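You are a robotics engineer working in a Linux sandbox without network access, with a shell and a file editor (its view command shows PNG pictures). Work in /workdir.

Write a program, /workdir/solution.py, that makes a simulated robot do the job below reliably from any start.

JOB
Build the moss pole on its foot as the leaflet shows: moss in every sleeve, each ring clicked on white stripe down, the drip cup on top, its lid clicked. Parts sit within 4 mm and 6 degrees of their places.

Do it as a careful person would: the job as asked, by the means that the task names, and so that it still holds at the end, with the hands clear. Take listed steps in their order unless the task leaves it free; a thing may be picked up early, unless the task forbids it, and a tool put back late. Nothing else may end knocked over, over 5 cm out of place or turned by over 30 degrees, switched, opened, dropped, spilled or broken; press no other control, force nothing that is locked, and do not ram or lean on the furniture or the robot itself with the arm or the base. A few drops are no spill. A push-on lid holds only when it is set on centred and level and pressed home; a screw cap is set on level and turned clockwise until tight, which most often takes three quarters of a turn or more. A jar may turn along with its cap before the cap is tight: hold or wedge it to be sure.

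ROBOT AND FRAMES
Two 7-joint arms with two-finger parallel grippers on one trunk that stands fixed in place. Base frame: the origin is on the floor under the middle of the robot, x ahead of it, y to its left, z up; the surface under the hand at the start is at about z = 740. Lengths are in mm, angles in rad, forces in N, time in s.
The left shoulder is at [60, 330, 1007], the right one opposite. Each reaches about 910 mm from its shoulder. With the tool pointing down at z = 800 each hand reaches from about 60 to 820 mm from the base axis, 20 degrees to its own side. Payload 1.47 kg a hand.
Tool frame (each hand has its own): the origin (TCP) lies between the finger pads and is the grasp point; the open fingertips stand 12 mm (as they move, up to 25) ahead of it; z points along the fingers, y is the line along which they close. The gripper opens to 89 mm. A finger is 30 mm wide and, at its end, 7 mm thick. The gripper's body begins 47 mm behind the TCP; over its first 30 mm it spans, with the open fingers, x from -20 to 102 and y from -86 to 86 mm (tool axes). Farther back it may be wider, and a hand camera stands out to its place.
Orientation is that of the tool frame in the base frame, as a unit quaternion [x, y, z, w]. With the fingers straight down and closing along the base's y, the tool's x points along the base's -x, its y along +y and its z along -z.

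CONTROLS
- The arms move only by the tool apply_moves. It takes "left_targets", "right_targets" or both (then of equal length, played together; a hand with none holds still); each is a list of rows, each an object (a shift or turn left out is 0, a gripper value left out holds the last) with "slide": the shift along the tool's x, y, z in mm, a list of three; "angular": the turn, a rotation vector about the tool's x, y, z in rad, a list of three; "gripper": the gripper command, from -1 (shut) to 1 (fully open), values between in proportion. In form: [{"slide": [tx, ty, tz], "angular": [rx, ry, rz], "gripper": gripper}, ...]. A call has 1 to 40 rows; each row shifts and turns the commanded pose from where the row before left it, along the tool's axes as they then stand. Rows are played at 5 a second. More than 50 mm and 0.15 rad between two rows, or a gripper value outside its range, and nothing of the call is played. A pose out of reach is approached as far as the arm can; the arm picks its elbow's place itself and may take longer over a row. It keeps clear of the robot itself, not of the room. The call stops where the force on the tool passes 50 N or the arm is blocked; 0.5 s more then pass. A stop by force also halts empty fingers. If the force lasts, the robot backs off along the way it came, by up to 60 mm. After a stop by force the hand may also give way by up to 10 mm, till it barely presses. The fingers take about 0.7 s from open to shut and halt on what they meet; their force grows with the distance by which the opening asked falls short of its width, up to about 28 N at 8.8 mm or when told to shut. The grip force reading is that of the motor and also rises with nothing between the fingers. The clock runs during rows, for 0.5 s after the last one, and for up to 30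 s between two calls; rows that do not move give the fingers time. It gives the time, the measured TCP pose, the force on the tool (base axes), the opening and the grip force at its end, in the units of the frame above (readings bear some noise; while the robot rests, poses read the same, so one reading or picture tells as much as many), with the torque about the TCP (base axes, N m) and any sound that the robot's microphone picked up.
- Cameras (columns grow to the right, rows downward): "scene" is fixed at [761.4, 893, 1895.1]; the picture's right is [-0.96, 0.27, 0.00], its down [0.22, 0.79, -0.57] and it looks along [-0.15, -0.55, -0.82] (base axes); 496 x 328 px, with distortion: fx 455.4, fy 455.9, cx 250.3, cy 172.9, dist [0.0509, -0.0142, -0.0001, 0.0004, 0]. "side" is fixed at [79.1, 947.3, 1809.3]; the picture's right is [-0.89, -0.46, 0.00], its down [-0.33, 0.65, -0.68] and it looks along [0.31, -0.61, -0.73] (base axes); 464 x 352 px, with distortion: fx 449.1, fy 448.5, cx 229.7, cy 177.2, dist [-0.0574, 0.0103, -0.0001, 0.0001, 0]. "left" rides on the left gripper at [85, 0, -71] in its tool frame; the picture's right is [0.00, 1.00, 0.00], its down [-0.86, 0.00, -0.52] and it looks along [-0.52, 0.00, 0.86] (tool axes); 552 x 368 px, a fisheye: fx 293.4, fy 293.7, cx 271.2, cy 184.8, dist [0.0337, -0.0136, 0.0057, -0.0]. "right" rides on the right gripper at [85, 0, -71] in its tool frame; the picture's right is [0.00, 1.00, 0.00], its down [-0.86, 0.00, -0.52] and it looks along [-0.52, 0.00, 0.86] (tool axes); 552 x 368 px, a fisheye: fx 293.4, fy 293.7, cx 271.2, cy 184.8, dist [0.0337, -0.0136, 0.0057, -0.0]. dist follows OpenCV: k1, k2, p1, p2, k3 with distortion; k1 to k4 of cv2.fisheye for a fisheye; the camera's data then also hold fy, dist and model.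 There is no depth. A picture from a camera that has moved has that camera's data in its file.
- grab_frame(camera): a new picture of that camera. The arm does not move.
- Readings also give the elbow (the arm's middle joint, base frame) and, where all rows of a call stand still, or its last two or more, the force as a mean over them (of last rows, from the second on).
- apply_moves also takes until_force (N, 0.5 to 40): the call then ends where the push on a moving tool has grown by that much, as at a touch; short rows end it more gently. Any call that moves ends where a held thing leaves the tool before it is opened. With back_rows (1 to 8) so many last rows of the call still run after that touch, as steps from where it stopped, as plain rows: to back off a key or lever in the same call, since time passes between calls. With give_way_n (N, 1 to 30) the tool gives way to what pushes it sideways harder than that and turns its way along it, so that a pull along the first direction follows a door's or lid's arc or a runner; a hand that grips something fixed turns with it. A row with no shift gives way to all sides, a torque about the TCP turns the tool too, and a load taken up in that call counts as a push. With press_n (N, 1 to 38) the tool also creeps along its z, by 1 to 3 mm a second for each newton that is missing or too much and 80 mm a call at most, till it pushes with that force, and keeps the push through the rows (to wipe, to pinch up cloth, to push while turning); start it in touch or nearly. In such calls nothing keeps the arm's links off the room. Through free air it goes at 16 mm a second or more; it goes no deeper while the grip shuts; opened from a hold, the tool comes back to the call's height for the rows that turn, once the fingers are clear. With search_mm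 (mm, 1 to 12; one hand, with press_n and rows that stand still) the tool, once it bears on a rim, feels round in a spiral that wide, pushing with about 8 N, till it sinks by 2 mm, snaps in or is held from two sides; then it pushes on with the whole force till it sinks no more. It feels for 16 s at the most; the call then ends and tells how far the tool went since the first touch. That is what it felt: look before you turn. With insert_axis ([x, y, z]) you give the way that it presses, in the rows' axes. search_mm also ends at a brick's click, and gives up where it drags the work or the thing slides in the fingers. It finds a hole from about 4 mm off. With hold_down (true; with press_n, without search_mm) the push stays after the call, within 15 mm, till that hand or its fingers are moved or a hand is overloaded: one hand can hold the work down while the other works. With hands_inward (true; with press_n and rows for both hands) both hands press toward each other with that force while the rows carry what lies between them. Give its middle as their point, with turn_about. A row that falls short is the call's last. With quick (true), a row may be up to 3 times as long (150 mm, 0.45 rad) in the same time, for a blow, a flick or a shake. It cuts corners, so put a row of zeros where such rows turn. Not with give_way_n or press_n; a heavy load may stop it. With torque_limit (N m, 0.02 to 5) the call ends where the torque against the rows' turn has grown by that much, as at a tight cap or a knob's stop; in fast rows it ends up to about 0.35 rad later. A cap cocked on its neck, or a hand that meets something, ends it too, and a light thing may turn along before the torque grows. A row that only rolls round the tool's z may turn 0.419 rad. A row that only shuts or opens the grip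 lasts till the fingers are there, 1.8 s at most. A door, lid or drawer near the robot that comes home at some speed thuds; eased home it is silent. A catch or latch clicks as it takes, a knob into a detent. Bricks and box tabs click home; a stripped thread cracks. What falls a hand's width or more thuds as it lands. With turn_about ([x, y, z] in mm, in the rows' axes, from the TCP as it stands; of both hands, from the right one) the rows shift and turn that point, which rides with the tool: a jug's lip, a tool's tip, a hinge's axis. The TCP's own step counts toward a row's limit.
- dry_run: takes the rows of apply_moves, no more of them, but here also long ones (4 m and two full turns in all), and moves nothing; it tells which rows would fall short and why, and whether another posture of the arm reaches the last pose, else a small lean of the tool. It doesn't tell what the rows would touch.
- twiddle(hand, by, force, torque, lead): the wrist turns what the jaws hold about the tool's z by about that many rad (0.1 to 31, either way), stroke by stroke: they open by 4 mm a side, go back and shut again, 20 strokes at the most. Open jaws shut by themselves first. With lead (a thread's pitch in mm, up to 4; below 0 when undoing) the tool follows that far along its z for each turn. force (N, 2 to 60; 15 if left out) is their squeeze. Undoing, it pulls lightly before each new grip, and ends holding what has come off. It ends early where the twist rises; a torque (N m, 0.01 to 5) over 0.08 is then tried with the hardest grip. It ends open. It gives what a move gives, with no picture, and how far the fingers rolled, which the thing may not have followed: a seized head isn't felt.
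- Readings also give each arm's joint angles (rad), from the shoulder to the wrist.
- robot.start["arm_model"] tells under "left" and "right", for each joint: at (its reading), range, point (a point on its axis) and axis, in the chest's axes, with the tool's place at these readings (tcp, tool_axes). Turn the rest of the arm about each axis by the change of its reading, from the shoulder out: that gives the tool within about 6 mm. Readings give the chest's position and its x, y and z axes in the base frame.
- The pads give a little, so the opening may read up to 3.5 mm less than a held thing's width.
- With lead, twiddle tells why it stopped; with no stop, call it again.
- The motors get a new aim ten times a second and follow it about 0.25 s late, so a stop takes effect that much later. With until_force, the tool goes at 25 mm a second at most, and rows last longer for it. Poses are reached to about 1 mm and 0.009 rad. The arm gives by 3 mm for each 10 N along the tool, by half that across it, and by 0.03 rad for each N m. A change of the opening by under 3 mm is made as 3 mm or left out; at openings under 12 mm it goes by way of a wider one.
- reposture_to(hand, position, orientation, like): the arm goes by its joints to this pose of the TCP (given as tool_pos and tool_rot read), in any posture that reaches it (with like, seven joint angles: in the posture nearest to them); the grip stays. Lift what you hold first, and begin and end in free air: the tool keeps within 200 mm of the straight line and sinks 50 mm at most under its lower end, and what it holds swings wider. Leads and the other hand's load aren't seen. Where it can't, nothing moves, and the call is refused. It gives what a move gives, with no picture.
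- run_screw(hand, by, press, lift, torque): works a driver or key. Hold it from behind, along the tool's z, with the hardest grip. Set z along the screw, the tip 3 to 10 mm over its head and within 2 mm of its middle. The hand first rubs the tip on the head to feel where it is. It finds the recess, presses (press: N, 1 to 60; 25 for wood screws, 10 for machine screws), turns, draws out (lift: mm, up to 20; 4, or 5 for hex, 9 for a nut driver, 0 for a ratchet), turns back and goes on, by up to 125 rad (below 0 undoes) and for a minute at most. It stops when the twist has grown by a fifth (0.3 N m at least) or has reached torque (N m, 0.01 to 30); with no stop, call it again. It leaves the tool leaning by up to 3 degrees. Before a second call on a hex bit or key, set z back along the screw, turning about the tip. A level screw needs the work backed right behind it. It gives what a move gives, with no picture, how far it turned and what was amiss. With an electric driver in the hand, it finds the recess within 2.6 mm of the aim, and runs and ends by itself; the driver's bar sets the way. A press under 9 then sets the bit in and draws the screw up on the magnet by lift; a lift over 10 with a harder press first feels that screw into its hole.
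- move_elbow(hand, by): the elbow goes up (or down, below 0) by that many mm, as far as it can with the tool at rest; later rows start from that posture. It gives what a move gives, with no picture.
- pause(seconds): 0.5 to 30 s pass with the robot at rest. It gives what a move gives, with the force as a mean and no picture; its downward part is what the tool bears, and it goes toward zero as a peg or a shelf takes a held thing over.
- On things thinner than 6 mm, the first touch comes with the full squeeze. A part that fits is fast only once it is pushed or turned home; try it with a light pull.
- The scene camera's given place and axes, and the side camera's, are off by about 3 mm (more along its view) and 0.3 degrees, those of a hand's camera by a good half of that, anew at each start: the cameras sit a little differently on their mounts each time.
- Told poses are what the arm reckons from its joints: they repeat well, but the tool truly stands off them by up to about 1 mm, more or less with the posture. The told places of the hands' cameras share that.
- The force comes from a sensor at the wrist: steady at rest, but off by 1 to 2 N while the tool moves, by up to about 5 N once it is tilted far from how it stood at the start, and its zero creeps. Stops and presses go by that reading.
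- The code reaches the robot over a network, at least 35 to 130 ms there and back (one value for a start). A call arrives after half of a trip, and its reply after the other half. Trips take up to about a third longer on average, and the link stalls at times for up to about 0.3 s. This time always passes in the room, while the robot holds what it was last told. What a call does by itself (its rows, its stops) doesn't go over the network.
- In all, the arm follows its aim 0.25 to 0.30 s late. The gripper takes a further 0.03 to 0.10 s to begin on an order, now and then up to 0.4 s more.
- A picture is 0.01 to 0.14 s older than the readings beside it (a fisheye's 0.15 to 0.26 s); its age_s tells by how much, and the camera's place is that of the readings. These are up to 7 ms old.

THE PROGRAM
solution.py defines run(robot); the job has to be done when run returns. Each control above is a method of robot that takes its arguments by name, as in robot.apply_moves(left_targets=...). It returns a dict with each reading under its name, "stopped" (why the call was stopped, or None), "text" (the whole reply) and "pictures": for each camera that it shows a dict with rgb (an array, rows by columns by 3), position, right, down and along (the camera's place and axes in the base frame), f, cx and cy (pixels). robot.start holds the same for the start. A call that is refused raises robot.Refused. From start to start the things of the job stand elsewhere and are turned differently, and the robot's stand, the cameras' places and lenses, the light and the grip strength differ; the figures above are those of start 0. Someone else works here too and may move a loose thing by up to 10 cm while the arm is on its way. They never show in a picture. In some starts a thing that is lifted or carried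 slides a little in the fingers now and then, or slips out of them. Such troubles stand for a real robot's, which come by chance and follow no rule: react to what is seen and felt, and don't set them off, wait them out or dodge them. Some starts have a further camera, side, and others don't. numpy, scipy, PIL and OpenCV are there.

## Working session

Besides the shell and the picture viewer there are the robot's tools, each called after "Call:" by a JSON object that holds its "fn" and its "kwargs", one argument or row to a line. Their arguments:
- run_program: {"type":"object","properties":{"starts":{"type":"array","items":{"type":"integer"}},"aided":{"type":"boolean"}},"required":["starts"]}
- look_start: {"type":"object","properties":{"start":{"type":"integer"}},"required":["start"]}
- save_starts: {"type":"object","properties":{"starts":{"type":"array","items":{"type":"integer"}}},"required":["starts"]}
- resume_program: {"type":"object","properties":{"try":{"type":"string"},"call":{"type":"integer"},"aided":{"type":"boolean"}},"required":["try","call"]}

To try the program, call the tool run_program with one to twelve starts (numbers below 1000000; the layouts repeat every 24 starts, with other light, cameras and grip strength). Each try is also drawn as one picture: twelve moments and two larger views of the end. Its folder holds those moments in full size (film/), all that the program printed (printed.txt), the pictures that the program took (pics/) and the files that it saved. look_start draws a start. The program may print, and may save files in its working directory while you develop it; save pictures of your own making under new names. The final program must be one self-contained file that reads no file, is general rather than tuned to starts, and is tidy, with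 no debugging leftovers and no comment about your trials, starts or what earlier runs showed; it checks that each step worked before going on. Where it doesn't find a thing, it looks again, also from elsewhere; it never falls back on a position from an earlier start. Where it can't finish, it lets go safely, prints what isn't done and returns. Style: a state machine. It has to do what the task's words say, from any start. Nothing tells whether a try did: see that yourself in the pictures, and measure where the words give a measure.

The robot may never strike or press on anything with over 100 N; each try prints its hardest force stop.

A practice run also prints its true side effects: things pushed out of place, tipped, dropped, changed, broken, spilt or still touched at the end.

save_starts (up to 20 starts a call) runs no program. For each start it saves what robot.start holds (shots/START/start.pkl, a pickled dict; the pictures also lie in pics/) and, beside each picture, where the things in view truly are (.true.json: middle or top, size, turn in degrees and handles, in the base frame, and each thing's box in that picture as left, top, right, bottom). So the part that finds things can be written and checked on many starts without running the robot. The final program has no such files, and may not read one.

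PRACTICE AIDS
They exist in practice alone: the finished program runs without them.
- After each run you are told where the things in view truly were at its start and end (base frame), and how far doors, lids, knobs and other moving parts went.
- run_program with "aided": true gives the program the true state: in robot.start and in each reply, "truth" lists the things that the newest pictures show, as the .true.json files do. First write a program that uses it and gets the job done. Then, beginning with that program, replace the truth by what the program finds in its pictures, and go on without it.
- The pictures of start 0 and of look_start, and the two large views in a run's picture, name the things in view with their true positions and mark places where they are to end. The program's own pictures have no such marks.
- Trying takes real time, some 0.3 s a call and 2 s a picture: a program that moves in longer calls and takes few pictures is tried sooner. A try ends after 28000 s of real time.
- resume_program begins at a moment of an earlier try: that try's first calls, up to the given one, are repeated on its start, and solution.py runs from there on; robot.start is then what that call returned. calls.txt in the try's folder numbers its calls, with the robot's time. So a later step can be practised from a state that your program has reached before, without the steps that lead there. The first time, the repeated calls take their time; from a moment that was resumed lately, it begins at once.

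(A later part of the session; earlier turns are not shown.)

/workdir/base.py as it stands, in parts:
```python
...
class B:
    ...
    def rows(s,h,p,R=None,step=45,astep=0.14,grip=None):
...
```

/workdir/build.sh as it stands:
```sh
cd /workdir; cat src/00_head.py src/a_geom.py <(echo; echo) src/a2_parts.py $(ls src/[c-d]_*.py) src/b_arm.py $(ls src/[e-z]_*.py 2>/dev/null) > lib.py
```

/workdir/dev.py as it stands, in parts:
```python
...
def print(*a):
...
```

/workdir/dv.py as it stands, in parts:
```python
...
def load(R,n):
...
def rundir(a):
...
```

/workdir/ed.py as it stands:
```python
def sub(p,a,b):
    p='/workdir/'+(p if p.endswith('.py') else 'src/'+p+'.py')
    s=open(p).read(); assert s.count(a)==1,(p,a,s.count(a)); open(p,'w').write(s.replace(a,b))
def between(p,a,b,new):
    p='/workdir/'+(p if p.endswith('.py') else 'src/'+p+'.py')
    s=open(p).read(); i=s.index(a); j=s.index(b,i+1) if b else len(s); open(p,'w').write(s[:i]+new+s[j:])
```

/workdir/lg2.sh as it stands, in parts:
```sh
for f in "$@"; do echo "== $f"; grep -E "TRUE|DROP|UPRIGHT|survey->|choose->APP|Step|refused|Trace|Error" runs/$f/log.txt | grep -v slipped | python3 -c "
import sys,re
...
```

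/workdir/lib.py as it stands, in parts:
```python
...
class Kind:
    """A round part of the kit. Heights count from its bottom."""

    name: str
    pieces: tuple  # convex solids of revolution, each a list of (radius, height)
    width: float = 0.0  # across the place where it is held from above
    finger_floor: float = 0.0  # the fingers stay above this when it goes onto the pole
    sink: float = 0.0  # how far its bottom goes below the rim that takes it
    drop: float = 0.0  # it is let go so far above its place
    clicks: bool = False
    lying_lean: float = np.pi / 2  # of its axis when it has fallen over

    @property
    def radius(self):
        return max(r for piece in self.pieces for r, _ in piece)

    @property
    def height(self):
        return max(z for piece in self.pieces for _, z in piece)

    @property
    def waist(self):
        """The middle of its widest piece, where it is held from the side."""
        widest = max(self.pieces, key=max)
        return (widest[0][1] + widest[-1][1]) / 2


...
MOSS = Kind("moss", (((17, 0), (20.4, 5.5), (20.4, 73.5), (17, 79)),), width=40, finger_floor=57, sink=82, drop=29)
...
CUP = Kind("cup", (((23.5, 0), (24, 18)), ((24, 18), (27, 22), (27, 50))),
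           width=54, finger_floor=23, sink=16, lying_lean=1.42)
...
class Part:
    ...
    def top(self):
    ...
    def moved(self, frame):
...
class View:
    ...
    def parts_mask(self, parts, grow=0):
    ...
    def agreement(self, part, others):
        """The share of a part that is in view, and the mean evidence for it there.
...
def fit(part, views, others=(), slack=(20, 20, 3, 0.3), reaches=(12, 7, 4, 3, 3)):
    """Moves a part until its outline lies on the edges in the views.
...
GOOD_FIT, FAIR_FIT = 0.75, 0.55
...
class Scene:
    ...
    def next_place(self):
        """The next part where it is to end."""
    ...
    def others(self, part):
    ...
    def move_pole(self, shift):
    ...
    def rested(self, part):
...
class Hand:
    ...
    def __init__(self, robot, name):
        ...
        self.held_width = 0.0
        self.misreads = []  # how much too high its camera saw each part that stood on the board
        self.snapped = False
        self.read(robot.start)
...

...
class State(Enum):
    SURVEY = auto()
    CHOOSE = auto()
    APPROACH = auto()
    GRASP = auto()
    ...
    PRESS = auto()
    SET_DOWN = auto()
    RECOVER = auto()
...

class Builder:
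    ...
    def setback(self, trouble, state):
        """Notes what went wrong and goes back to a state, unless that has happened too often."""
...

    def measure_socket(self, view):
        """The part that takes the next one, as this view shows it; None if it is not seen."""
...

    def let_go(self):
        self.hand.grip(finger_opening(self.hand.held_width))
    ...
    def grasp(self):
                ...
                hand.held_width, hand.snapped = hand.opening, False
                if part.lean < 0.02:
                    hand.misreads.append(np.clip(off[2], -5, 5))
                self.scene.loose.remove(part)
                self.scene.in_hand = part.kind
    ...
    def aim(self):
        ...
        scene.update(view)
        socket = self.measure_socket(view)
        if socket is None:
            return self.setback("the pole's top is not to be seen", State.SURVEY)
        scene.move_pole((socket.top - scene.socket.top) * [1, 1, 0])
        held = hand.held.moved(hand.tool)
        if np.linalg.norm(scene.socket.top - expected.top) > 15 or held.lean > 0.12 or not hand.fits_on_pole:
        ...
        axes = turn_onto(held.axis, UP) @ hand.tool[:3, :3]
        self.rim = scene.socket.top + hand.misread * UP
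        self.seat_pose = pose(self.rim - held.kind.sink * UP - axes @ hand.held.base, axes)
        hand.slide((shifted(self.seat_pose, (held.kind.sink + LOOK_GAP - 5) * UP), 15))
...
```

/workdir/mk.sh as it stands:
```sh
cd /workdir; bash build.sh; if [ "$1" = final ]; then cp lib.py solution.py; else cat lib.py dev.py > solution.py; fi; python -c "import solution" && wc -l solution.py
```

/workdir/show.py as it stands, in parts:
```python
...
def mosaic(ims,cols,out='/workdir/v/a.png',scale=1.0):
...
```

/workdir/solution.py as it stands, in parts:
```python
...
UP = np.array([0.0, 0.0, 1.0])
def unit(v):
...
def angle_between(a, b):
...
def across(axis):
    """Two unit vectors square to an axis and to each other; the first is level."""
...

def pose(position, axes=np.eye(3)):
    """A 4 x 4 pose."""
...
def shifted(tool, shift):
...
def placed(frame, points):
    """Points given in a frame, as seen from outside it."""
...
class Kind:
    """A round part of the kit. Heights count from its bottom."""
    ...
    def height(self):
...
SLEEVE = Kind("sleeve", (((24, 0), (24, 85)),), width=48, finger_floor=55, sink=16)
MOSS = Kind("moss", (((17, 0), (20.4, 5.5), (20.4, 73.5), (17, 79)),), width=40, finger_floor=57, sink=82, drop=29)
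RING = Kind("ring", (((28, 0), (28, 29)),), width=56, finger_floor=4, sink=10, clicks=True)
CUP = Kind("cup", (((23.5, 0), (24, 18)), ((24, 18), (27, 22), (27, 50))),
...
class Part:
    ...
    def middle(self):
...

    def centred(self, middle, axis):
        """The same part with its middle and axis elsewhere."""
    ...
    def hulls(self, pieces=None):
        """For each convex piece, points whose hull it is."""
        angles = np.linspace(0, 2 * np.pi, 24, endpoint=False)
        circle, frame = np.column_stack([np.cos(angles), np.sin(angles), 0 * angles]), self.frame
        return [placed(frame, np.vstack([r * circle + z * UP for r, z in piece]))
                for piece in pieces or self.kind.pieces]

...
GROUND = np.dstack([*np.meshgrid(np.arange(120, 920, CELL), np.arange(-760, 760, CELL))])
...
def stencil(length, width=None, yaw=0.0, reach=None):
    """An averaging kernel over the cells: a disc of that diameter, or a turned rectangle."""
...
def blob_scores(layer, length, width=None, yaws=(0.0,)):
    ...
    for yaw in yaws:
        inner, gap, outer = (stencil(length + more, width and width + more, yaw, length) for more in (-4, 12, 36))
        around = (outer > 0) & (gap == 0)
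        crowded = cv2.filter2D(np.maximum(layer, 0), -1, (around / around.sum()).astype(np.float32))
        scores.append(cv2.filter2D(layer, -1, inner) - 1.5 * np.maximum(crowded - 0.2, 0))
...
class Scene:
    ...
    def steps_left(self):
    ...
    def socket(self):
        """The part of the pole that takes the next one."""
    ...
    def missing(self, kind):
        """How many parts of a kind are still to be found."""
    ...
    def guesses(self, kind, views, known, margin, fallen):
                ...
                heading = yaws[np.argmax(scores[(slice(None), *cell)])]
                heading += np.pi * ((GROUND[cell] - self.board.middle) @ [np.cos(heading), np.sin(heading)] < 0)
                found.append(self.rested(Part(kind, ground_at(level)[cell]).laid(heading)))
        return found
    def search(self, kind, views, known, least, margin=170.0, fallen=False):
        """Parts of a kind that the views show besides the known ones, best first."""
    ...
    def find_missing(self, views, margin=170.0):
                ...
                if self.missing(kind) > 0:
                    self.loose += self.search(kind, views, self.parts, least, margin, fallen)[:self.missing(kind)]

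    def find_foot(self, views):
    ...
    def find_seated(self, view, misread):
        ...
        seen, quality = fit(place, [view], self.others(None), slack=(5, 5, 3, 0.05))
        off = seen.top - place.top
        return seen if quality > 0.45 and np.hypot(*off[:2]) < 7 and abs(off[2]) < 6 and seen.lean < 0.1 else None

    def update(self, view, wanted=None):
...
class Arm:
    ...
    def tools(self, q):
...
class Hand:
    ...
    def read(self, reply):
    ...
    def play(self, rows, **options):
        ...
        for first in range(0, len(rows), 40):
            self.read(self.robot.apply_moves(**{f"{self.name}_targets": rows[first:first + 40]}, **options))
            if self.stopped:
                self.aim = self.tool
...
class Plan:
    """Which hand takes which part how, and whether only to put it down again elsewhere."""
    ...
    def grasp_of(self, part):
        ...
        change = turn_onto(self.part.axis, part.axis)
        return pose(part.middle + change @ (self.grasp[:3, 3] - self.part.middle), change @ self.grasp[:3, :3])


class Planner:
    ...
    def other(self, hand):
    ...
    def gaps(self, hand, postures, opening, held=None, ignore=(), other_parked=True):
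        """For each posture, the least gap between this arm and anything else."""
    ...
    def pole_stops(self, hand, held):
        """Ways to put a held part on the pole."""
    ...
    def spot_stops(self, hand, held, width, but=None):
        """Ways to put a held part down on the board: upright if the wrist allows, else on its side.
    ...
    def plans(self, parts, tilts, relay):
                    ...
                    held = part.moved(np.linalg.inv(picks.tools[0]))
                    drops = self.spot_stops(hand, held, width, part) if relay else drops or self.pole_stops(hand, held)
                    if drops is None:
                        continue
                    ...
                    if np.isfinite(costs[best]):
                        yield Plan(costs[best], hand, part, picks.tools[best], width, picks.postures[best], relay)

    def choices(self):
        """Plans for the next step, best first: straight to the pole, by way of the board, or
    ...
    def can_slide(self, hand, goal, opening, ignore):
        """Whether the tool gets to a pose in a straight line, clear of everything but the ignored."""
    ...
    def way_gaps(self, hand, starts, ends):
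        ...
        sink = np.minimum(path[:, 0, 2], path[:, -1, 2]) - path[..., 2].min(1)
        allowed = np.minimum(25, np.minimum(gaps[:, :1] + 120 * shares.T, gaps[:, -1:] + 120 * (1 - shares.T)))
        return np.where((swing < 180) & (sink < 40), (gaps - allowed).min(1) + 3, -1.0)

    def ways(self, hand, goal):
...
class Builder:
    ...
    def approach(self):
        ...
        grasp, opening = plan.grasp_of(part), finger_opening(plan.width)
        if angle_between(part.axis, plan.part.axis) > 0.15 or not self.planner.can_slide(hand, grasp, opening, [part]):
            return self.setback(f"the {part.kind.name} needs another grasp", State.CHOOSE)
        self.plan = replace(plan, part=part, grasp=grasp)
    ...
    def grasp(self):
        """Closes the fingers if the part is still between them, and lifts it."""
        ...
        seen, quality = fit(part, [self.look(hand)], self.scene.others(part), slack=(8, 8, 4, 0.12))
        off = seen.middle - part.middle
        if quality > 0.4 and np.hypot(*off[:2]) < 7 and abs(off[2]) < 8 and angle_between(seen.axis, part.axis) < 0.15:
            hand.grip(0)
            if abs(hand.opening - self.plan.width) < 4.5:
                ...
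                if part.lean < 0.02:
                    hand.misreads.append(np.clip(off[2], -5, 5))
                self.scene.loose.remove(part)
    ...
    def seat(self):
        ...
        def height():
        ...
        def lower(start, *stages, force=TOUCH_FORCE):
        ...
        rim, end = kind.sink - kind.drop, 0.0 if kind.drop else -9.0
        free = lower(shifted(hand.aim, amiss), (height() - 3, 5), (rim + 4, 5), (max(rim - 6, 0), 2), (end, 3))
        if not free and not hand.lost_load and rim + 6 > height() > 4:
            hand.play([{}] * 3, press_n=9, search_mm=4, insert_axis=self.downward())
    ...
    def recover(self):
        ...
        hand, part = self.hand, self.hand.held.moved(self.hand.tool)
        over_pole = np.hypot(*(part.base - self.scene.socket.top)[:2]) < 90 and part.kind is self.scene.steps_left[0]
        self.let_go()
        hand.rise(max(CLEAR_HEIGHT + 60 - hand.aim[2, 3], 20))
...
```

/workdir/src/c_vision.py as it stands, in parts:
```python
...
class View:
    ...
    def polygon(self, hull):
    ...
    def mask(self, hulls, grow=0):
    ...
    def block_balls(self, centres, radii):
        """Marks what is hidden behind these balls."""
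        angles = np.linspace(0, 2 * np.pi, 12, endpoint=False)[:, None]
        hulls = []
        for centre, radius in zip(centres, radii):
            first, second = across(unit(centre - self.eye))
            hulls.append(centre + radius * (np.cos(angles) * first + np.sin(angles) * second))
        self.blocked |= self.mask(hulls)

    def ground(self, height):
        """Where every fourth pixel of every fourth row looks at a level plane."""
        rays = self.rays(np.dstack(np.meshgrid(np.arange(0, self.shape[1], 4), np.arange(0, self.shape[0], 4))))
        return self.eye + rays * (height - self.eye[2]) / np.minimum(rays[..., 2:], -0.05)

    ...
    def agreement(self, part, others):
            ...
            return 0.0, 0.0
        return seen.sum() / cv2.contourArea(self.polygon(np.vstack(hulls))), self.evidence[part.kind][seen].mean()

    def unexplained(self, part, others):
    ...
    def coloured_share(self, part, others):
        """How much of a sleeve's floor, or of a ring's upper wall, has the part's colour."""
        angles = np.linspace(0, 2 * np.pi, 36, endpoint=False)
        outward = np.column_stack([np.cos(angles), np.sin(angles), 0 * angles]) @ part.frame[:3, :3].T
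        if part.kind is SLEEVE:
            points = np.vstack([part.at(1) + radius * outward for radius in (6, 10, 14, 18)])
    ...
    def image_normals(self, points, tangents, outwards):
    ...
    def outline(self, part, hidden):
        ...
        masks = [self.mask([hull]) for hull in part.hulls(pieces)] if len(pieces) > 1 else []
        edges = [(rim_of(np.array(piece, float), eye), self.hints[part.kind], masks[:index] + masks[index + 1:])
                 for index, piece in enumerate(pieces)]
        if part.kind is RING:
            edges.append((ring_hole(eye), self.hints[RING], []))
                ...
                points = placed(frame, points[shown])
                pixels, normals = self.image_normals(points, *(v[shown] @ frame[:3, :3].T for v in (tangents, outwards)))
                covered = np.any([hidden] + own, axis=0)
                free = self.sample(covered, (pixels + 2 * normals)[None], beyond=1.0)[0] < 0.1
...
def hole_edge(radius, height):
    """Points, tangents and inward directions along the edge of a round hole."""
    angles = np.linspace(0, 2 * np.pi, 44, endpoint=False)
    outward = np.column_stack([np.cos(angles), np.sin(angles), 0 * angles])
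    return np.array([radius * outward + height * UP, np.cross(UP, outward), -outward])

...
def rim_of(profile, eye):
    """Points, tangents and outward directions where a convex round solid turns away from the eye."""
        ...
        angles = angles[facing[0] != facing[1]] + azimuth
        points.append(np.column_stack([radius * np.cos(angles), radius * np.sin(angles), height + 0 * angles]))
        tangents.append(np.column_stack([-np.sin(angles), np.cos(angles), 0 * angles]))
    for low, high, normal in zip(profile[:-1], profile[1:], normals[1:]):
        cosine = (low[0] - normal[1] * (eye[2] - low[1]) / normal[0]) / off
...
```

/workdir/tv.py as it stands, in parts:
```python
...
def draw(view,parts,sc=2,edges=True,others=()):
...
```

```bash
cd /workdir && python - <<'EOF'
from ed import *
sub('a2_parts','''MOSS = Kind("moss", (((17, 0), (20.4, 5.5), (20.4, 73.5), (17, 79)),), width=40, finger_floor=57, sink=82, drop=29)''',
'''MOSS = Kind("moss", (((17, 0), (20.4, 5.5), (20.4, 73.5), (17, 79)),),
            width=40, finger_floor=57, sink=82, drop=29)''')
sub('c_vision','''        rays = self.rays(np.dstack(np.meshgrid(np.arange(0, self.shape[1], 4), np.arange(0, self.shape[0], 4))))
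''','''        rows, columns = (np.arange(0, size, 4) for size in self.shape)
        rays = self.rays(np.dstack(np.meshgrid(columns, rows)))
''')
sub('c_vision','''        return seen.sum() / cv2.contourArea(self.polygon(np.vstack(hulls))), self.evidence[part.kind][seen].mean()
''','''        whole = cv2.contourArea(self.polygon(np.vstack(hulls)))
        return seen.sum() / whole, self.evidence[part.kind][seen].mean()
''')
sub('c_vision','''        edges = [(rim_of(np.array(piece, float), eye), self.hints[part.kind], masks[:index] + masks[index + 1:])
                 for index, piece in enumerate(pieces)]
''','''        edges = [(rim_of(np.array(piece, float), eye), self.hints[part.kind], masks[:k] + masks[k + 1:])
                 for k, piece in enumerate(pieces)]
''')
sub('c_vision','''                pixels, normals = self.image_normals(points, *(v[shown] @ frame[:3, :3].T for v in (tangents, outwards)))
''','''                directions = [direction[shown] @ frame[:3, :3].T for direction in (tangents, outwards)]
                pixels, normals = self.image_normals(points, *directions)
''')
sub('c_vision','''        points.append(np.column_stack([radius * np.cos(angles), radius * np.sin(angles), height + 0 * angles]))
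        tangents.append(np.column_stack([-np.sin(angles), np.cos(angles), 0 * angles]))
''','''        points.append(radius * level_directions(angles) + height * UP)
        tangents.append(level_directions(angles + np.pi / 2))
''')
sub('a_geom','''def pose(position''','''def level_directions(angles):
    return np.column_stack([np.cos(angles), np.sin(angles), np.zeros(len(angles))])


def circle(count):
    """So many level directions, all round."""
    return level_directions(np.linspace(0, 2 * np.pi, count, endpoint=False))


def pose(position''')
sub('a2_parts','''        angles = np.linspace(0, 2 * np.pi, 24, endpoint=False)
        circle, frame = np.column_stack([np.cos(angles), np.sin(angles), 0 * angles]), self.frame
        return [placed(frame, np.vstack([r * circle + z * UP for r, z in piece]))
''','''        outward, frame = circle(24), self.frame
        return [placed(frame, np.vstack([r * outward + z * UP for r, z in piece]))
''')
sub('c_vision','''        angles = np.linspace(0, 2 * np.pi, 36, endpoint=False)
        outward = np.column_stack([np.cos(angles), np.sin(angles), 0 * angles]) @ part.frame[:3, :3].T
''','''        outward = circle(36) @ part.frame[:3, :3].T
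''')
sub('c_vision','''    angles = np.linspace(0, 2 * np.pi, 44, endpoint=False)
    outward = np.column_stack([np.cos(angles), np.sin(angles), 0 * angles])
''','''    outward = circle(44)
''')
sub('c_vision','''        angles = np.linspace(0, 2 * np.pi, 12, endpoint=False)[:, None]
        hulls = []
        for centre, radius in zip(centres, radii):
            first, second = across(unit(centre - self.eye))
            hulls.append(centre + radius * (np.cos(angles) * first + np.sin(angles) * second))
        self.blocked |= self.mask(hulls)
''','''        outward = circle(12)[:, :2]
        self.blocked |= self.mask([centre + radius * outward @ across(unit(centre - self.eye))
                                   for centre, radius in zip(centres, radii)])
''')
sub('d_scene','''        inner, gap, outer = (stencil(length + more, width and width + more, yaw, length) for more in (-4, 12, 36))
''','''        inner, gap, outer = (stencil(length + more, width and width + more, yaw, length)
                             for more in (-4, 12, 36))
''')
sub('d_scene','''                heading += np.pi * ((GROUND[cell] - self.board.middle) @ [np.cos(heading), np.sin(heading)] < 0)
''','''                if (GROUND[cell] - self.board.middle) @ [np.cos(heading), np.sin(heading)] < 0:
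                    heading += np.pi
''')
sub('d_scene','''                    self.loose += self.search(kind, views, self.parts, least, margin, fallen)[:self.missing(kind)]
''','''                    found = self.search(kind, views, self.parts, least, margin, fallen)
                    self.loose += found[:self.missing(kind)]
''')
sub('d_scene','''        off = seen.top - place.top
        return seen if quality > 0.45 and np.hypot(*off[:2]) < 7 and abs(off[2]) < 6 and seen.lean < 0.1 else None
''','''        return seen if quality > 0.45 and seen.is_near(place, aside=7, above=6, turned=0.1) else None
''')
sub('a2_parts','''    def centred(self, middle, axis):''','''    def is_near(self, other, aside, above, turned):
        off = self.middle - other.middle
        return (np.hypot(off[0], off[1]) < aside and abs(off[2]) < above
                and angle_between(self.axis, other.axis) < turned)

    def centred(self, middle, axis):''')
sub('f_plan','''        return pose(part.middle + change @ (self.grasp[:3, 3] - self.part.middle), change @ self.grasp[:3, :3])
''','''        return pose(part.middle - change @ self.part.middle, change) @ self.grasp
''')
sub('f_plan','''                    drops = self.spot_stops(hand, held, width, part) if relay else drops or self.pole_stops(hand, held)
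''','''                    if relay:
                        drops = self.spot_stops(hand, held, width, part)
                    else:
                        drops = drops or self.pole_stops(hand, held)
''')
sub('f_plan','''                        yield Plan(costs[best], hand, part, picks.tools[best], width, picks.postures[best], relay)
''','''                        yield Plan(costs[best], hand, part, picks.tools[best], width,
                                   picks.postures[best], relay)
''')
sub('f_plan','''        allowed = np.minimum(25, np.minimum(gaps[:, :1] + 120 * shares.T, gaps[:, -1:] + 120 * (1 - shares.T)))
        return np.where((swing < 180) & (sink < 40), (gaps - allowed).min(1) + 3, -1.0)
''','''        near_ends = np.minimum(gaps[:, :1] + 120 * shares.T, gaps[:, -1:] + 120 * (1 - shares.T))
        return np.where((swing < 180) & (sink < 40), (gaps - np.minimum(near_ends, 25)).min(1) + 3, -1.0)
''')
sub('g_build','''        if angle_between(part.axis, plan.part.axis) > 0.15 or not self.planner.can_slide(hand, grasp, opening, [part]):
''','''        if (angle_between(part.axis, plan.part.axis) > 0.15
                or not self.planner.can_slide(hand, grasp, opening, [part])):
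''')
sub('g_build','''        off = seen.middle - part.middle
        if quality > 0.4 and np.hypot(*off[:2]) < 7 and abs(off[2]) < 8 and angle_between(seen.axis, part.axis) < 0.15:
''','''        if quality > 0.4 and seen.is_near(part, aside=7, above=8, turned=0.15):
''')
sub('g_build','np.clip(off[2], -5, 5)','np.clip(seen.middle[2] - part.middle[2], -5, 5)')
sub('g_build','''        free = lower(shifted(hand.aim, amiss), (height() - 3, 5), (rim + 4, 5), (max(rim - 6, 0), 2), (end, 3))
''','''        stages = (height() - 3, 5), (rim + 4, 5), (max(rim - 6, 0), 2), (end, 3)
        free = lower(shifted(hand.aim, amiss), *stages)
''')
sub('g_build','''        over_pole = np.hypot(*(part.base - self.scene.socket.top)[:2]) < 90 and part.kind is self.scene.steps_left[0]
''','''        over_pole = (np.hypot(*(part.base - self.scene.socket.top)[:2]) < 90
                     and part.kind is self.scene.steps_left[0])
''')
sub('e_hand','''            self.read(self.robot.apply_moves(**{f"{self.name}_targets": rows[first:first + 40]}, **options))
''','''            targets = {f"{self.name}_targets": rows[first:first + 40]}
            try:
                self.read(self.robot.apply_moves(**targets, **options))
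            except self.robot.Refused as refusal:
                self.stopped = str(refusal)
''')
s=open('src/c_vision.py').read(); open('src/c_vision.py','w').write(s.rstrip('\n')+'\n\n\n')
EOF
bash mk.sh final; awk 'length>110{print FILENAME": "FNR}' solution.py; grep -n -B3 '^# ---' solution.py | grep -vE '^\d*--' | head -60 | cut -c1-60
```

```text
1791 solution.py
22-LEVER = 250.0  # mm of error that count as much as one ra
23-
24-
25:# -------------------------------------------------------
26-# Geometry
27:# -------------------------------------------------------
87-    return turn(UP, yaw) @ turn([0, -1, 0], pitch) @ np.d
88-
89-
90:# -------------------------------------------------------
91-# The kit
92:# -------------------------------------------------------
260-        return np.where(self.outside(points) < 0, BOARD_
261-
262-
263:# ------------------------------------------------------
264-# Seeing
265:# ------------------------------------------------------
577-    return part, float(matched.sum() / max(len(rows), 25
578-
579-
580:# ------------------------------------------------------
581-# What is on the table
582:# ------------------------------------------------------
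845-        self.find_missing([view])
846-
847-
848:# ------------------------------------------------------
849-# The arms
850:# ------------------------------------------------------
1025-        return View(self.robot.grab_frame(camera=self.n
1026-
1027-
1028:# -----------------------------------------------------
1029-# Planning
1030:# -----------------------------------------------------
1392-                yield [vias[a], vias[b], goal]
1393-
1394-
1395:# -----------------------------------------------------
1396-# The job
1397:# -----------------------------------------------------grep: warning: stray \ before d
```

```bash
cd /workdir && bash mk.sh >/dev/null && cat > t_margin.py <<'EOF'
from dv import *
import re,collections
runs=[r for a in sys.argv[1:] for r in sorted(glob.glob(f'runs/{int(a):03d}_*'))]
M=collections.defaultdict(list)
for R in runs:
    kind=None
    for l in open(R+'/log.txt'):
        m=re.match(r'\s*[\d.]+ v(\d+) (\w+)->(\w+) cpu\S+ (.*)',l)
        if not m: continue
        n,a,b,x=int(m[1]),m[2],m[3],m[4]; tag=f"{R[5:8]}:{R.split('start')[1]}:{n}"
        if a=='choose' and b=='APPROACH': kind=re.match(r'\w+ ([a-z]+)',x)[1]
        if a=='grasp' and b in('CARRY','SET_DOWN'): M['grasp '+kind].append((float(re.search(r' q([\d.]+)',x)[1]),tag))
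        if a=='aim' and b=='SEAT':
            M['held '+kind].append((float(re.search(r'qh([\d.]+)',x)[1]),tag)); M['socket for '+kind].append((float(re.search(r'qs([\d.]+)',x)[1]),tag))
        if a=='check' and b=='CHOOSE':
            if kind!='moss': M['check '+kind].append((float(re.search(r' q([\d.]+)',x)[1]),tag))
            else:
                d,v,sc,held=load(R,n); sh,su=v.agreement(replace(sc.next_place(),sunk=MOSS.height-4),sc.loose)
                M['moss share'].append((round(float(sh),2),tag)); M['moss support'].append((round(float(su),2),tag))
for k in sorted(M): s=sorted(M[k]); print(k,len(s),'median',s[len(s)//2][0],'lowest',s[:3])
EOF
OMP_NUM_THREADS=1 python t_margin.py 12 13 14 16 19
```

```text
check cup 22 median 0.97 lowest [(0.77, '014:20:44'), (0.93, '012:6:45'), (0.93, '014:13:71')]
check lid 22 median 1.0 lowest [(0.9, '014:20:48'), (0.97, '012:5:48'), (0.98, '014:19:56')]
check ring 72 median 0.99 lowest [(0.93, '012:8:28'), (0.94, '012:2:16'), (0.95, '016:22:16')]
check sleeve 74 median 0.85 lowest [(0.55, '014:19:36'), (0.63, '012:9:32'), (0.63, '019:3:35')]
grasp cup 23 median 0.8 lowest [(0.52, '012:8:42'), (0.57, '012:6:43'), (0.6, '012:7:42')]
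grasp lid 22 median 0.87 lowest [(0.77, '012:7:51'), (0.81, '013:11:48'), (0.83, '012:6:47')]
grasp moss 82 median 0.9 lowest [(0.78, '014:13:10'), (0.79, '014:13:37'), (0.79, '016:21:22')]
grasp ring 75 median 0.96 lowest [(0.87, '012:2:38'), (0.89, '012:2:14'), (0.9, '012:7:38')]
grasp sleeve 77 median 0.95 lowest [(0.66, '012:4:6'), (0.69, '014:19:30'), (0.74, '013:12:6')]
held cup 22 median 0.91 lowest [(0.79, '012:5:43'), (0.84, '014:20:43'), (0.85, '012:7:48')]
held lid 22 median 0.97 lowest [(0.77, '014:20:47'), (0.84, '012:4:55'), (0.85, '014:19:55')]
held moss 74 median 0.93 lowest [(0.78, '019:3:25'), (0.8, '019:3:11'), (0.82, '013:12:11')]
held ring 72 median 0.96 lowest [(0.84, '014:16:49'), (0.85, '016:23:28'), (0.85, '019:14:28')]
held sleeve 75 median 0.94 lowest [(0.6, '014:19:35'), (0.77, '012:7:31'), (0.79, '014:13:7')]
moss share 74 median 1.03 lowest [(1.02, '012:9:12'), (1.02, '014:19:12'), (1.03, '012:10:13')]
moss support 74 median 0.77 lowest [(0.68, '012:2:36'), (0.7, '012:5:36'), (0.71, '016:23:25')]
socket for cup 22 median 0.99 lowest [(0.94, '019:14:50'), (0.96, '014:20:43'), (0.98, '012:5:43')]
socket for lid 22 median 0.99 lowest [(0.74, '012:9:51'), (0.86, '012:6:48'), (0.89, '012:8:47')]
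socket for moss 74 median 0.94 lowest [(0.6, '016:21:11'), (0.68, '012:6:12'), (0.68, '013:15:11')]
socket for ring 72 median 0.93 lowest [(0.63, '016:21:15'), (0.64, '013:11:16'), (0.66, '012:2:15')]
socket for sleeve 75 median 0.97 lowest [(0.48, '016:23:7'), (0.56, '014:18:32'), (0.62, '013:15:36')]
```

```bash
cd /workdir && cat > t_x.py <<'EOF'
from dv import *
ims=[]
for a,n in (('16:23',7),('14:18',32),('14:19',36),('12:8',42)):
    d,v,sc,held=load(rundir(a),n); P=[p for p in sc.parts if p.sunk<p.kind.height]
    if d['state']=='aim':
        h=held.moved(d['tool']); v.blocked|=v.parts_mask([h],grow=3); p,q=fit(sc.socket,[v],sc.others(sc.socket),slack=(8,8,.7,.02)); O=sc.others(sc.socket)
    elif d['state']=='check': O=sc.others(None); p,q=fit(sc.next_place(),[v],O,slack=(5,5,3,.05))
    else:
        c=[p for p in sc.loose if p.kind is CUP][0]; O=sc.others(c); p,q=fit(c,[v],O,slack=(8,8,4,.12))
    im=draw(v,[p],sc=1,others=O); cv2.putText(im,f"{a} {n} {d['state']} q{q:.2f}",(3,14),0,.5,(0,0,255),1); ims.append(im)
mosaic(ims,2)
EOF
OMP_NUM_THREADS=1 python t_x.py
```

```text
(no output)
```

View /workdir/v/a.png

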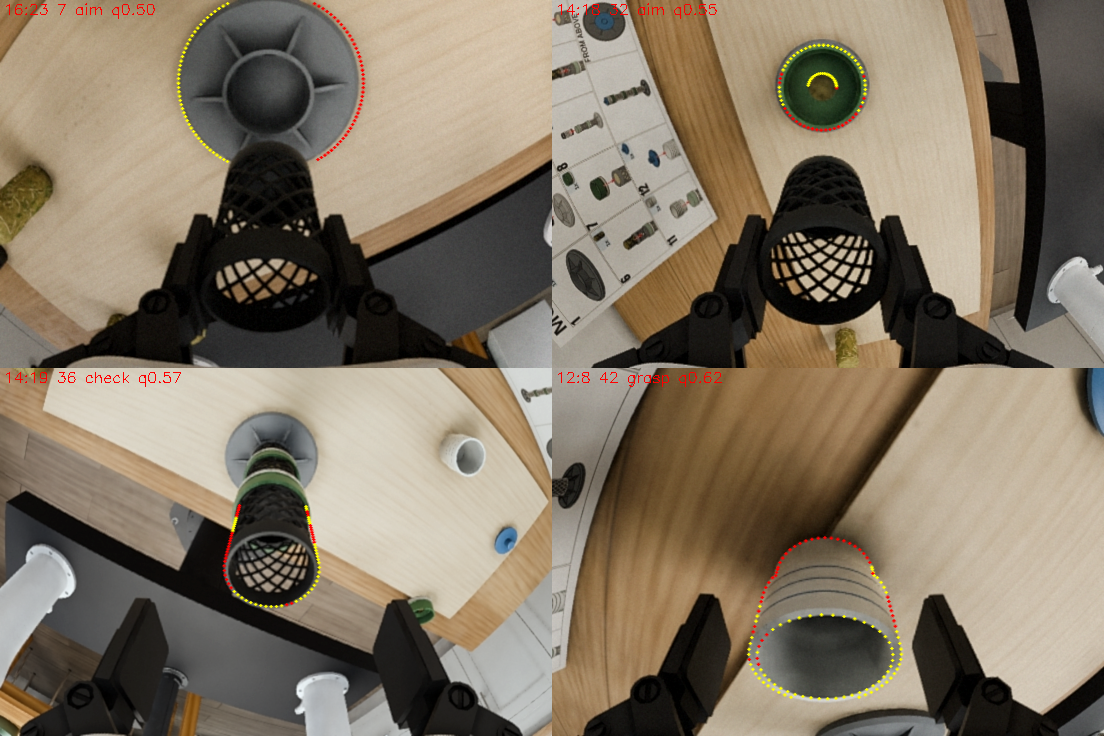

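```bash
cd /workdir && cat > t_x.py <<'EOF'
from dv import *
import re
out=[]
for R in [r for a in (14,16,19) for r in sorted(glob.glob(f'runs/{a:03d}_*'))]:
    for l in open(R+'/log.txt'):
        m=re.match(r'\s*[\d.]+ v(\d+) aim->SEAT .*rim(\[.*?\])',l)
        if not m: continue
        n=int(m[1]); rim=np.array(eval(m[2])); d,v,sc,held=load(R,n); mis=rim[2]-sc.socket.top[2]
        h,_=fit(held.moved(d['tool']),[v],slack=(4,4,4,.08)); v.blocked|=v.parts_mask([h],grow=3)
        s=sc.socket; g=s.moved(pose(rim-s.top)); row=[]
        for sz in (.7,2,4):
            p,q=fit(g,[v],sc.others(s),slack=(8,8,sz,.02)); ray=p.top-v.eye; top=v.eye+ray*(rim[2]-v.eye[2])/ray[2]
            row+=[q,p.top[2]-rim[2],np.hypot(*(top-rim)[:2])]
        out.append((s.kind.name,R[5:]+':%d'%n,row))
for k in ('foot','sleeve','ring','cup'):
    A=np.array([o[2] for o in out if o[0]==k]); print(k,len(A))
    for j,sz in enumerate((.7,2,4)): print('  ',sz,'q',np.percentile(A[:,3*j],[0,10,50]).round(2),'dz',np.percentile(A[:,3*j+1],[0,10,50,90,100]).round(1),'dxy',np.percentile(A[:,3*j+2],[50,90,100]).round(2))
EOF
OMP_NUM_THREADS=1 python t_x.py
```

```text
foot 11
   0.7 q [0.41 0.97 1.  ] dz [-0.3 -0.3 -0.2  0.   0.1] dxy [0.05 0.11 2.21]
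   2 q [0.97 1.   1.  ] dz [-4.9 -0.5 -0.3  0.1  0.2] dxy [0.11 0.17 1.85]
   4 q [0.97 1.   1.  ] dz [-5.2 -0.6 -0.3  0.1  0.2] dxy [0.1  0.18 1.87]
sleeve 66
   0.7 q [0.63 0.74 0.95] dz [-0.5 -0.3  0.   0.2  0.4] dxy [0.05 0.09 0.32]
   2 q [0.63 0.76 0.95] dz [-1.5 -0.7  0.1  0.9  1.4] dxy [0.05 0.1  0.27]
   4 q [0.63 0.77 0.96] dz [-2.4 -0.7  0.1  1.5  2.1] dxy [0.05 0.14 0.33]
ring 33
   0.7 q [0.55 0.88 0.98] dz [-0.4  0.   0.2  0.3  0.6] dxy [0.06 0.13 0.25]
   2 q [0.55 0.9  0.98] dz [-1.2  0.1  0.6  1.   1.8] dxy [0.06 0.15 0.29]
   4 q [0.75 0.9  0.98] dz [-1.5  0.1  0.7  1.2  6.4] dxy [0.06 0.18 1.26]
cup 11
   0.7 q [0.98 0.98 1.  ] dz [-0.2 -0.   0.3  0.6  0.7] dxy [0.1  0.19 0.21]
   2 q [0.98 0.98 1.  ] dz [-0.4 -0.   0.5  0.9  1. ] dxy [0.11 0.22 0.23]
   4 q [0.98 0.98 1.  ] dz [-0.4 -0.   0.5  0.9  1.1] dxy [0.12 0.22 0.23]
```

```bash
cd /workdir && grep -E "grasp->|aim->|seat->|!" runs/016_start23/log.txt | cut -c1-175 | head -22; cat > t_x.py <<'EOF'
import re,glob,numpy as np
Z={'sleeve':791.5,'moss':788.5,'ring':763.5,'cup':774,'lid':762.5}; D={k:[] for k in Z}
for R in [r for a in (12,13,14,16,19) for r in sorted(glob.glob(f'runs/{a:03d}_*'))]:
    H={'left':[],'right':[]}
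    for l in open(R+'/log.txt'):
        m=re.search(r'choose->APPROACH cpu\S+ (\w+) \w+\[.*?, ([\d.]+)\]/(\d+)',l)
        if m: h,z0,t=m[1],float(m[2]),int(m[3])
        m=re.search(r'v(\d+) grasp->CARRY cpu\S+ ([a-z]+)\[.*?, ([\d.]+)\]',l)
        if m and t==0: H[h].append((m[2],float(m[3])-z0,m[1]))
    for h,L in H.items():
        if len(L)>=4:
            med=np.median([x[1] for x in L])
            for k,z,n in L:
                D[k].append(z-med)
                if abs(z-med)>2.5: print(R[5:],h,k,n,round(z,1),round(med,1))
for k in D: print(k,len(D[k]),np.percentile(D[k],[0,10,50,90,100]).round(1))
EOF
python t_x.py
```

```text
  39.5 v6 grasp->CARRY cpu0.1 sleeve[399.0, 133.3, 787.5]/1 q0.96 held[0.6, -0.0, 77.3] tilt-0.1 w47.2
  45.5 v7 aim->SEAT cpu0.1  held[0.0, -1.6, 76.6] tilt-1.4 w47.2 qh0.87 n6 rim[378.3, -24.5, 777.4] qs0.48 seat[379.0, -26.7, 837.9]
      !50.5 right at [378.4, -25.0, 834.3] F[0.5, 2.5, 0.8] w47.2  the force on the tool changed by as much as was asked []
  51.7 v7 seat->CHECK cpu0.0  at[378.3, -26.0, 834.6] snapped=False
  68.9 v10 grasp->CARRY cpu0.1 moss[257.9, 133.5, 784.4]/1 q0.90 held[-1.3, 0.0, 84.4] tilt1.4 w40.0
  73.0 v11 aim->SEAT cpu0.1  held[-1.8, -1.3, 84.4] tilt1.7 w40.0 qh0.98 n2 rim[379.4, -23.2, 844.1] qs0.75 seat[378.4, -24.2, 846.5]
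  81.2 v11 seat->CHECK cpu0.0  at[378.5, -23.7, 875.9] snapped=False
  99.0 v14 grasp->CARRY cpu0.1 ring[505.1, -173.8, 759.8]/0 q0.96 held[-0.2, 0.0, 29.4] tilt0.4 w54.8
 105.1 v15 aim->SEAT cpu0.1  held[0.5, -1.4, 29.4] tilt0.4 w54.8 qh0.97 n6 rim[379.9, -22.9, 842.3] qs0.68 seat[378.4, -23.3, 861.8]
      !109.4 right at [379.1, -22.6, 863.1] F[-0.3, -0.4, 0.7] w54.8  the force on the tool changed by as much as was asked []
      !111.9 right at [379.2, -22.7, 862.1] F[-1.0, -0.5, 1.8] w54.8  the force on the tool changed by as much as was asked ['heard: snap']
 113.9 v15 seat->CHECK cpu0.0  at[378.4, -23.4, 861.7] snapped=True
 137.9 v19 grasp->CARRY cpu0.1 sleeve[500.2, 259.2, 790.9]/1 q0.93 held[0.0, -0.0, 77.7] tilt0.7 w48.0
 142.0 v20 aim->SEAT cpu0.1  held[-0.5, -2.2, 77.6] tilt0.1 w48.0 qh0.99 n2 rim[381.9, -23.5, 864.4] qs0.92 seat[380.2, -24.9, 926.0]
      !146.8 left at [381.3, -25.1, 926.5] F[-0.3, -0.6, 0.8] w48.0  the force on the tool changed by as much as was asked []
 147.8 v20 seat->CHECK cpu0.0  at[380.3, -24.6, 926.6] snapped=False
 164.1 v23 grasp->CARRY cpu0.1 moss[430.3, 211.1, 787.9]/1 q0.88 held[11.7, 0.0, 83.1] tilt-11.2 w40.4
 170.1 v24 aim->SEAT cpu0.1  held[11.5, -1.0, 83.2] tilt-12.3 w40.0 qh0.85 n2 rim[381.7, -23.4, 933.4] qs0.88 seat[388.3, -22.6, 935.2]
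 178.8 v24 seat->CHECK cpu0.0  at[387.4, -23.0, 963.8] snapped=False
 197.6 v27 grasp->CARRY cpu0.1 ring[302.7, -318.2, 764.6]/1 q0.96 held[-0.2, -0.0, 24.3] tilt0.9 w55.6
 202.5 v28 aim->SEAT cpu0.1  held[-0.2, -0.2, 24.1] tilt0.3 w55.6 qh0.85 n2 rim[381.2, -24.2, 933.4] qs0.96 seat[381.4, -24.1, 947.5]
      !206.7 left at [382.1, -25.0, 950.0] F[-0.8, -0.5, 0.3] w55.6  the force on the tool changed by as much as was asked []
sleeve 65 [-1.5 -0.9 -0.2  0.   1.5]
moss 71 [-1.7 -0.9 -0.3  0.2  1.1]
ring 59 [-0.6  0.   0.4  1.   1.8]
cup 18 [-0.2  0.1  0.4  1.   1.2]
lid 22 [-1.  -0.3  1.2  1.6  2.2]
```

```bash
cd /workdir && python - <<'EOF'
from ed import *
between('g_build','    def measure_socket','    def let_go','''    def measure_rim(self, view):
        """Where this view shows the middle of the rim that takes the next part; None if it does not."""
        hand, socket, best = self.hand, self.scene.socket, (None, 0.45)
        for shift in ((0, 0), (6, 0), (-6, 0), (0, 6), (0, -6)):
            guess = socket.moved(pose([*shift, hand.misread]))
            found = fit(guess, [view], self.scene.others(socket), slack=(8, 8, 2, 0.02))
            best = max(best, found, key=lambda result: result[1])
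            if best[1] > GOOD_FIT:
                break
        if best[0] is None:
            return None
        hand.note_misread(best[0], socket)
        sight = best[0].top - view.eye
        return view.eye + sight * (socket.top[2] + hand.misread - view.eye[2]) / sight[2]

''')
sub('g_build','''        socket = self.measure_socket(view)
        if socket is None:
            return self.setback("the pole's top is not to be seen", State.SURVEY)
        scene.move_pole((socket.top - scene.socket.top) * [1, 1, 0])
''','''        self.rim = self.measure_rim(view)
        if self.rim is None:
            return self.setback("the pole's top is not to be seen", State.SURVEY)
        scene.move_pole((self.rim - scene.socket.top) * [1, 1, 0])
''')
sub('g_build','''        self.rim = scene.socket.top + hand.misread * UP
''','')
sub('g_build','''                if part.lean < 0.02:
                    hand.misreads.append(np.clip(seen.middle[2] - part.middle[2], -5, 5))
''','''                if self.scene.rested(part).lean < 0.02:
                    hand.note_misread(seen, self.scene.rested(part))
''')
sub('e_hand','''    @property
    def misread(self):''','''    def note_misread(self, seen, known):
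        self.misreads.append(np.clip(seen.middle[2] - known.middle[2], -6, 6))

    @property
    def misread(self):''')
sub('e_hand','# how much too high its camera saw each part that stood on the board','# how much too high its camera saw each part whose height was known')
EOF
bash mk.sh
```

```text
1866 solution.py
```

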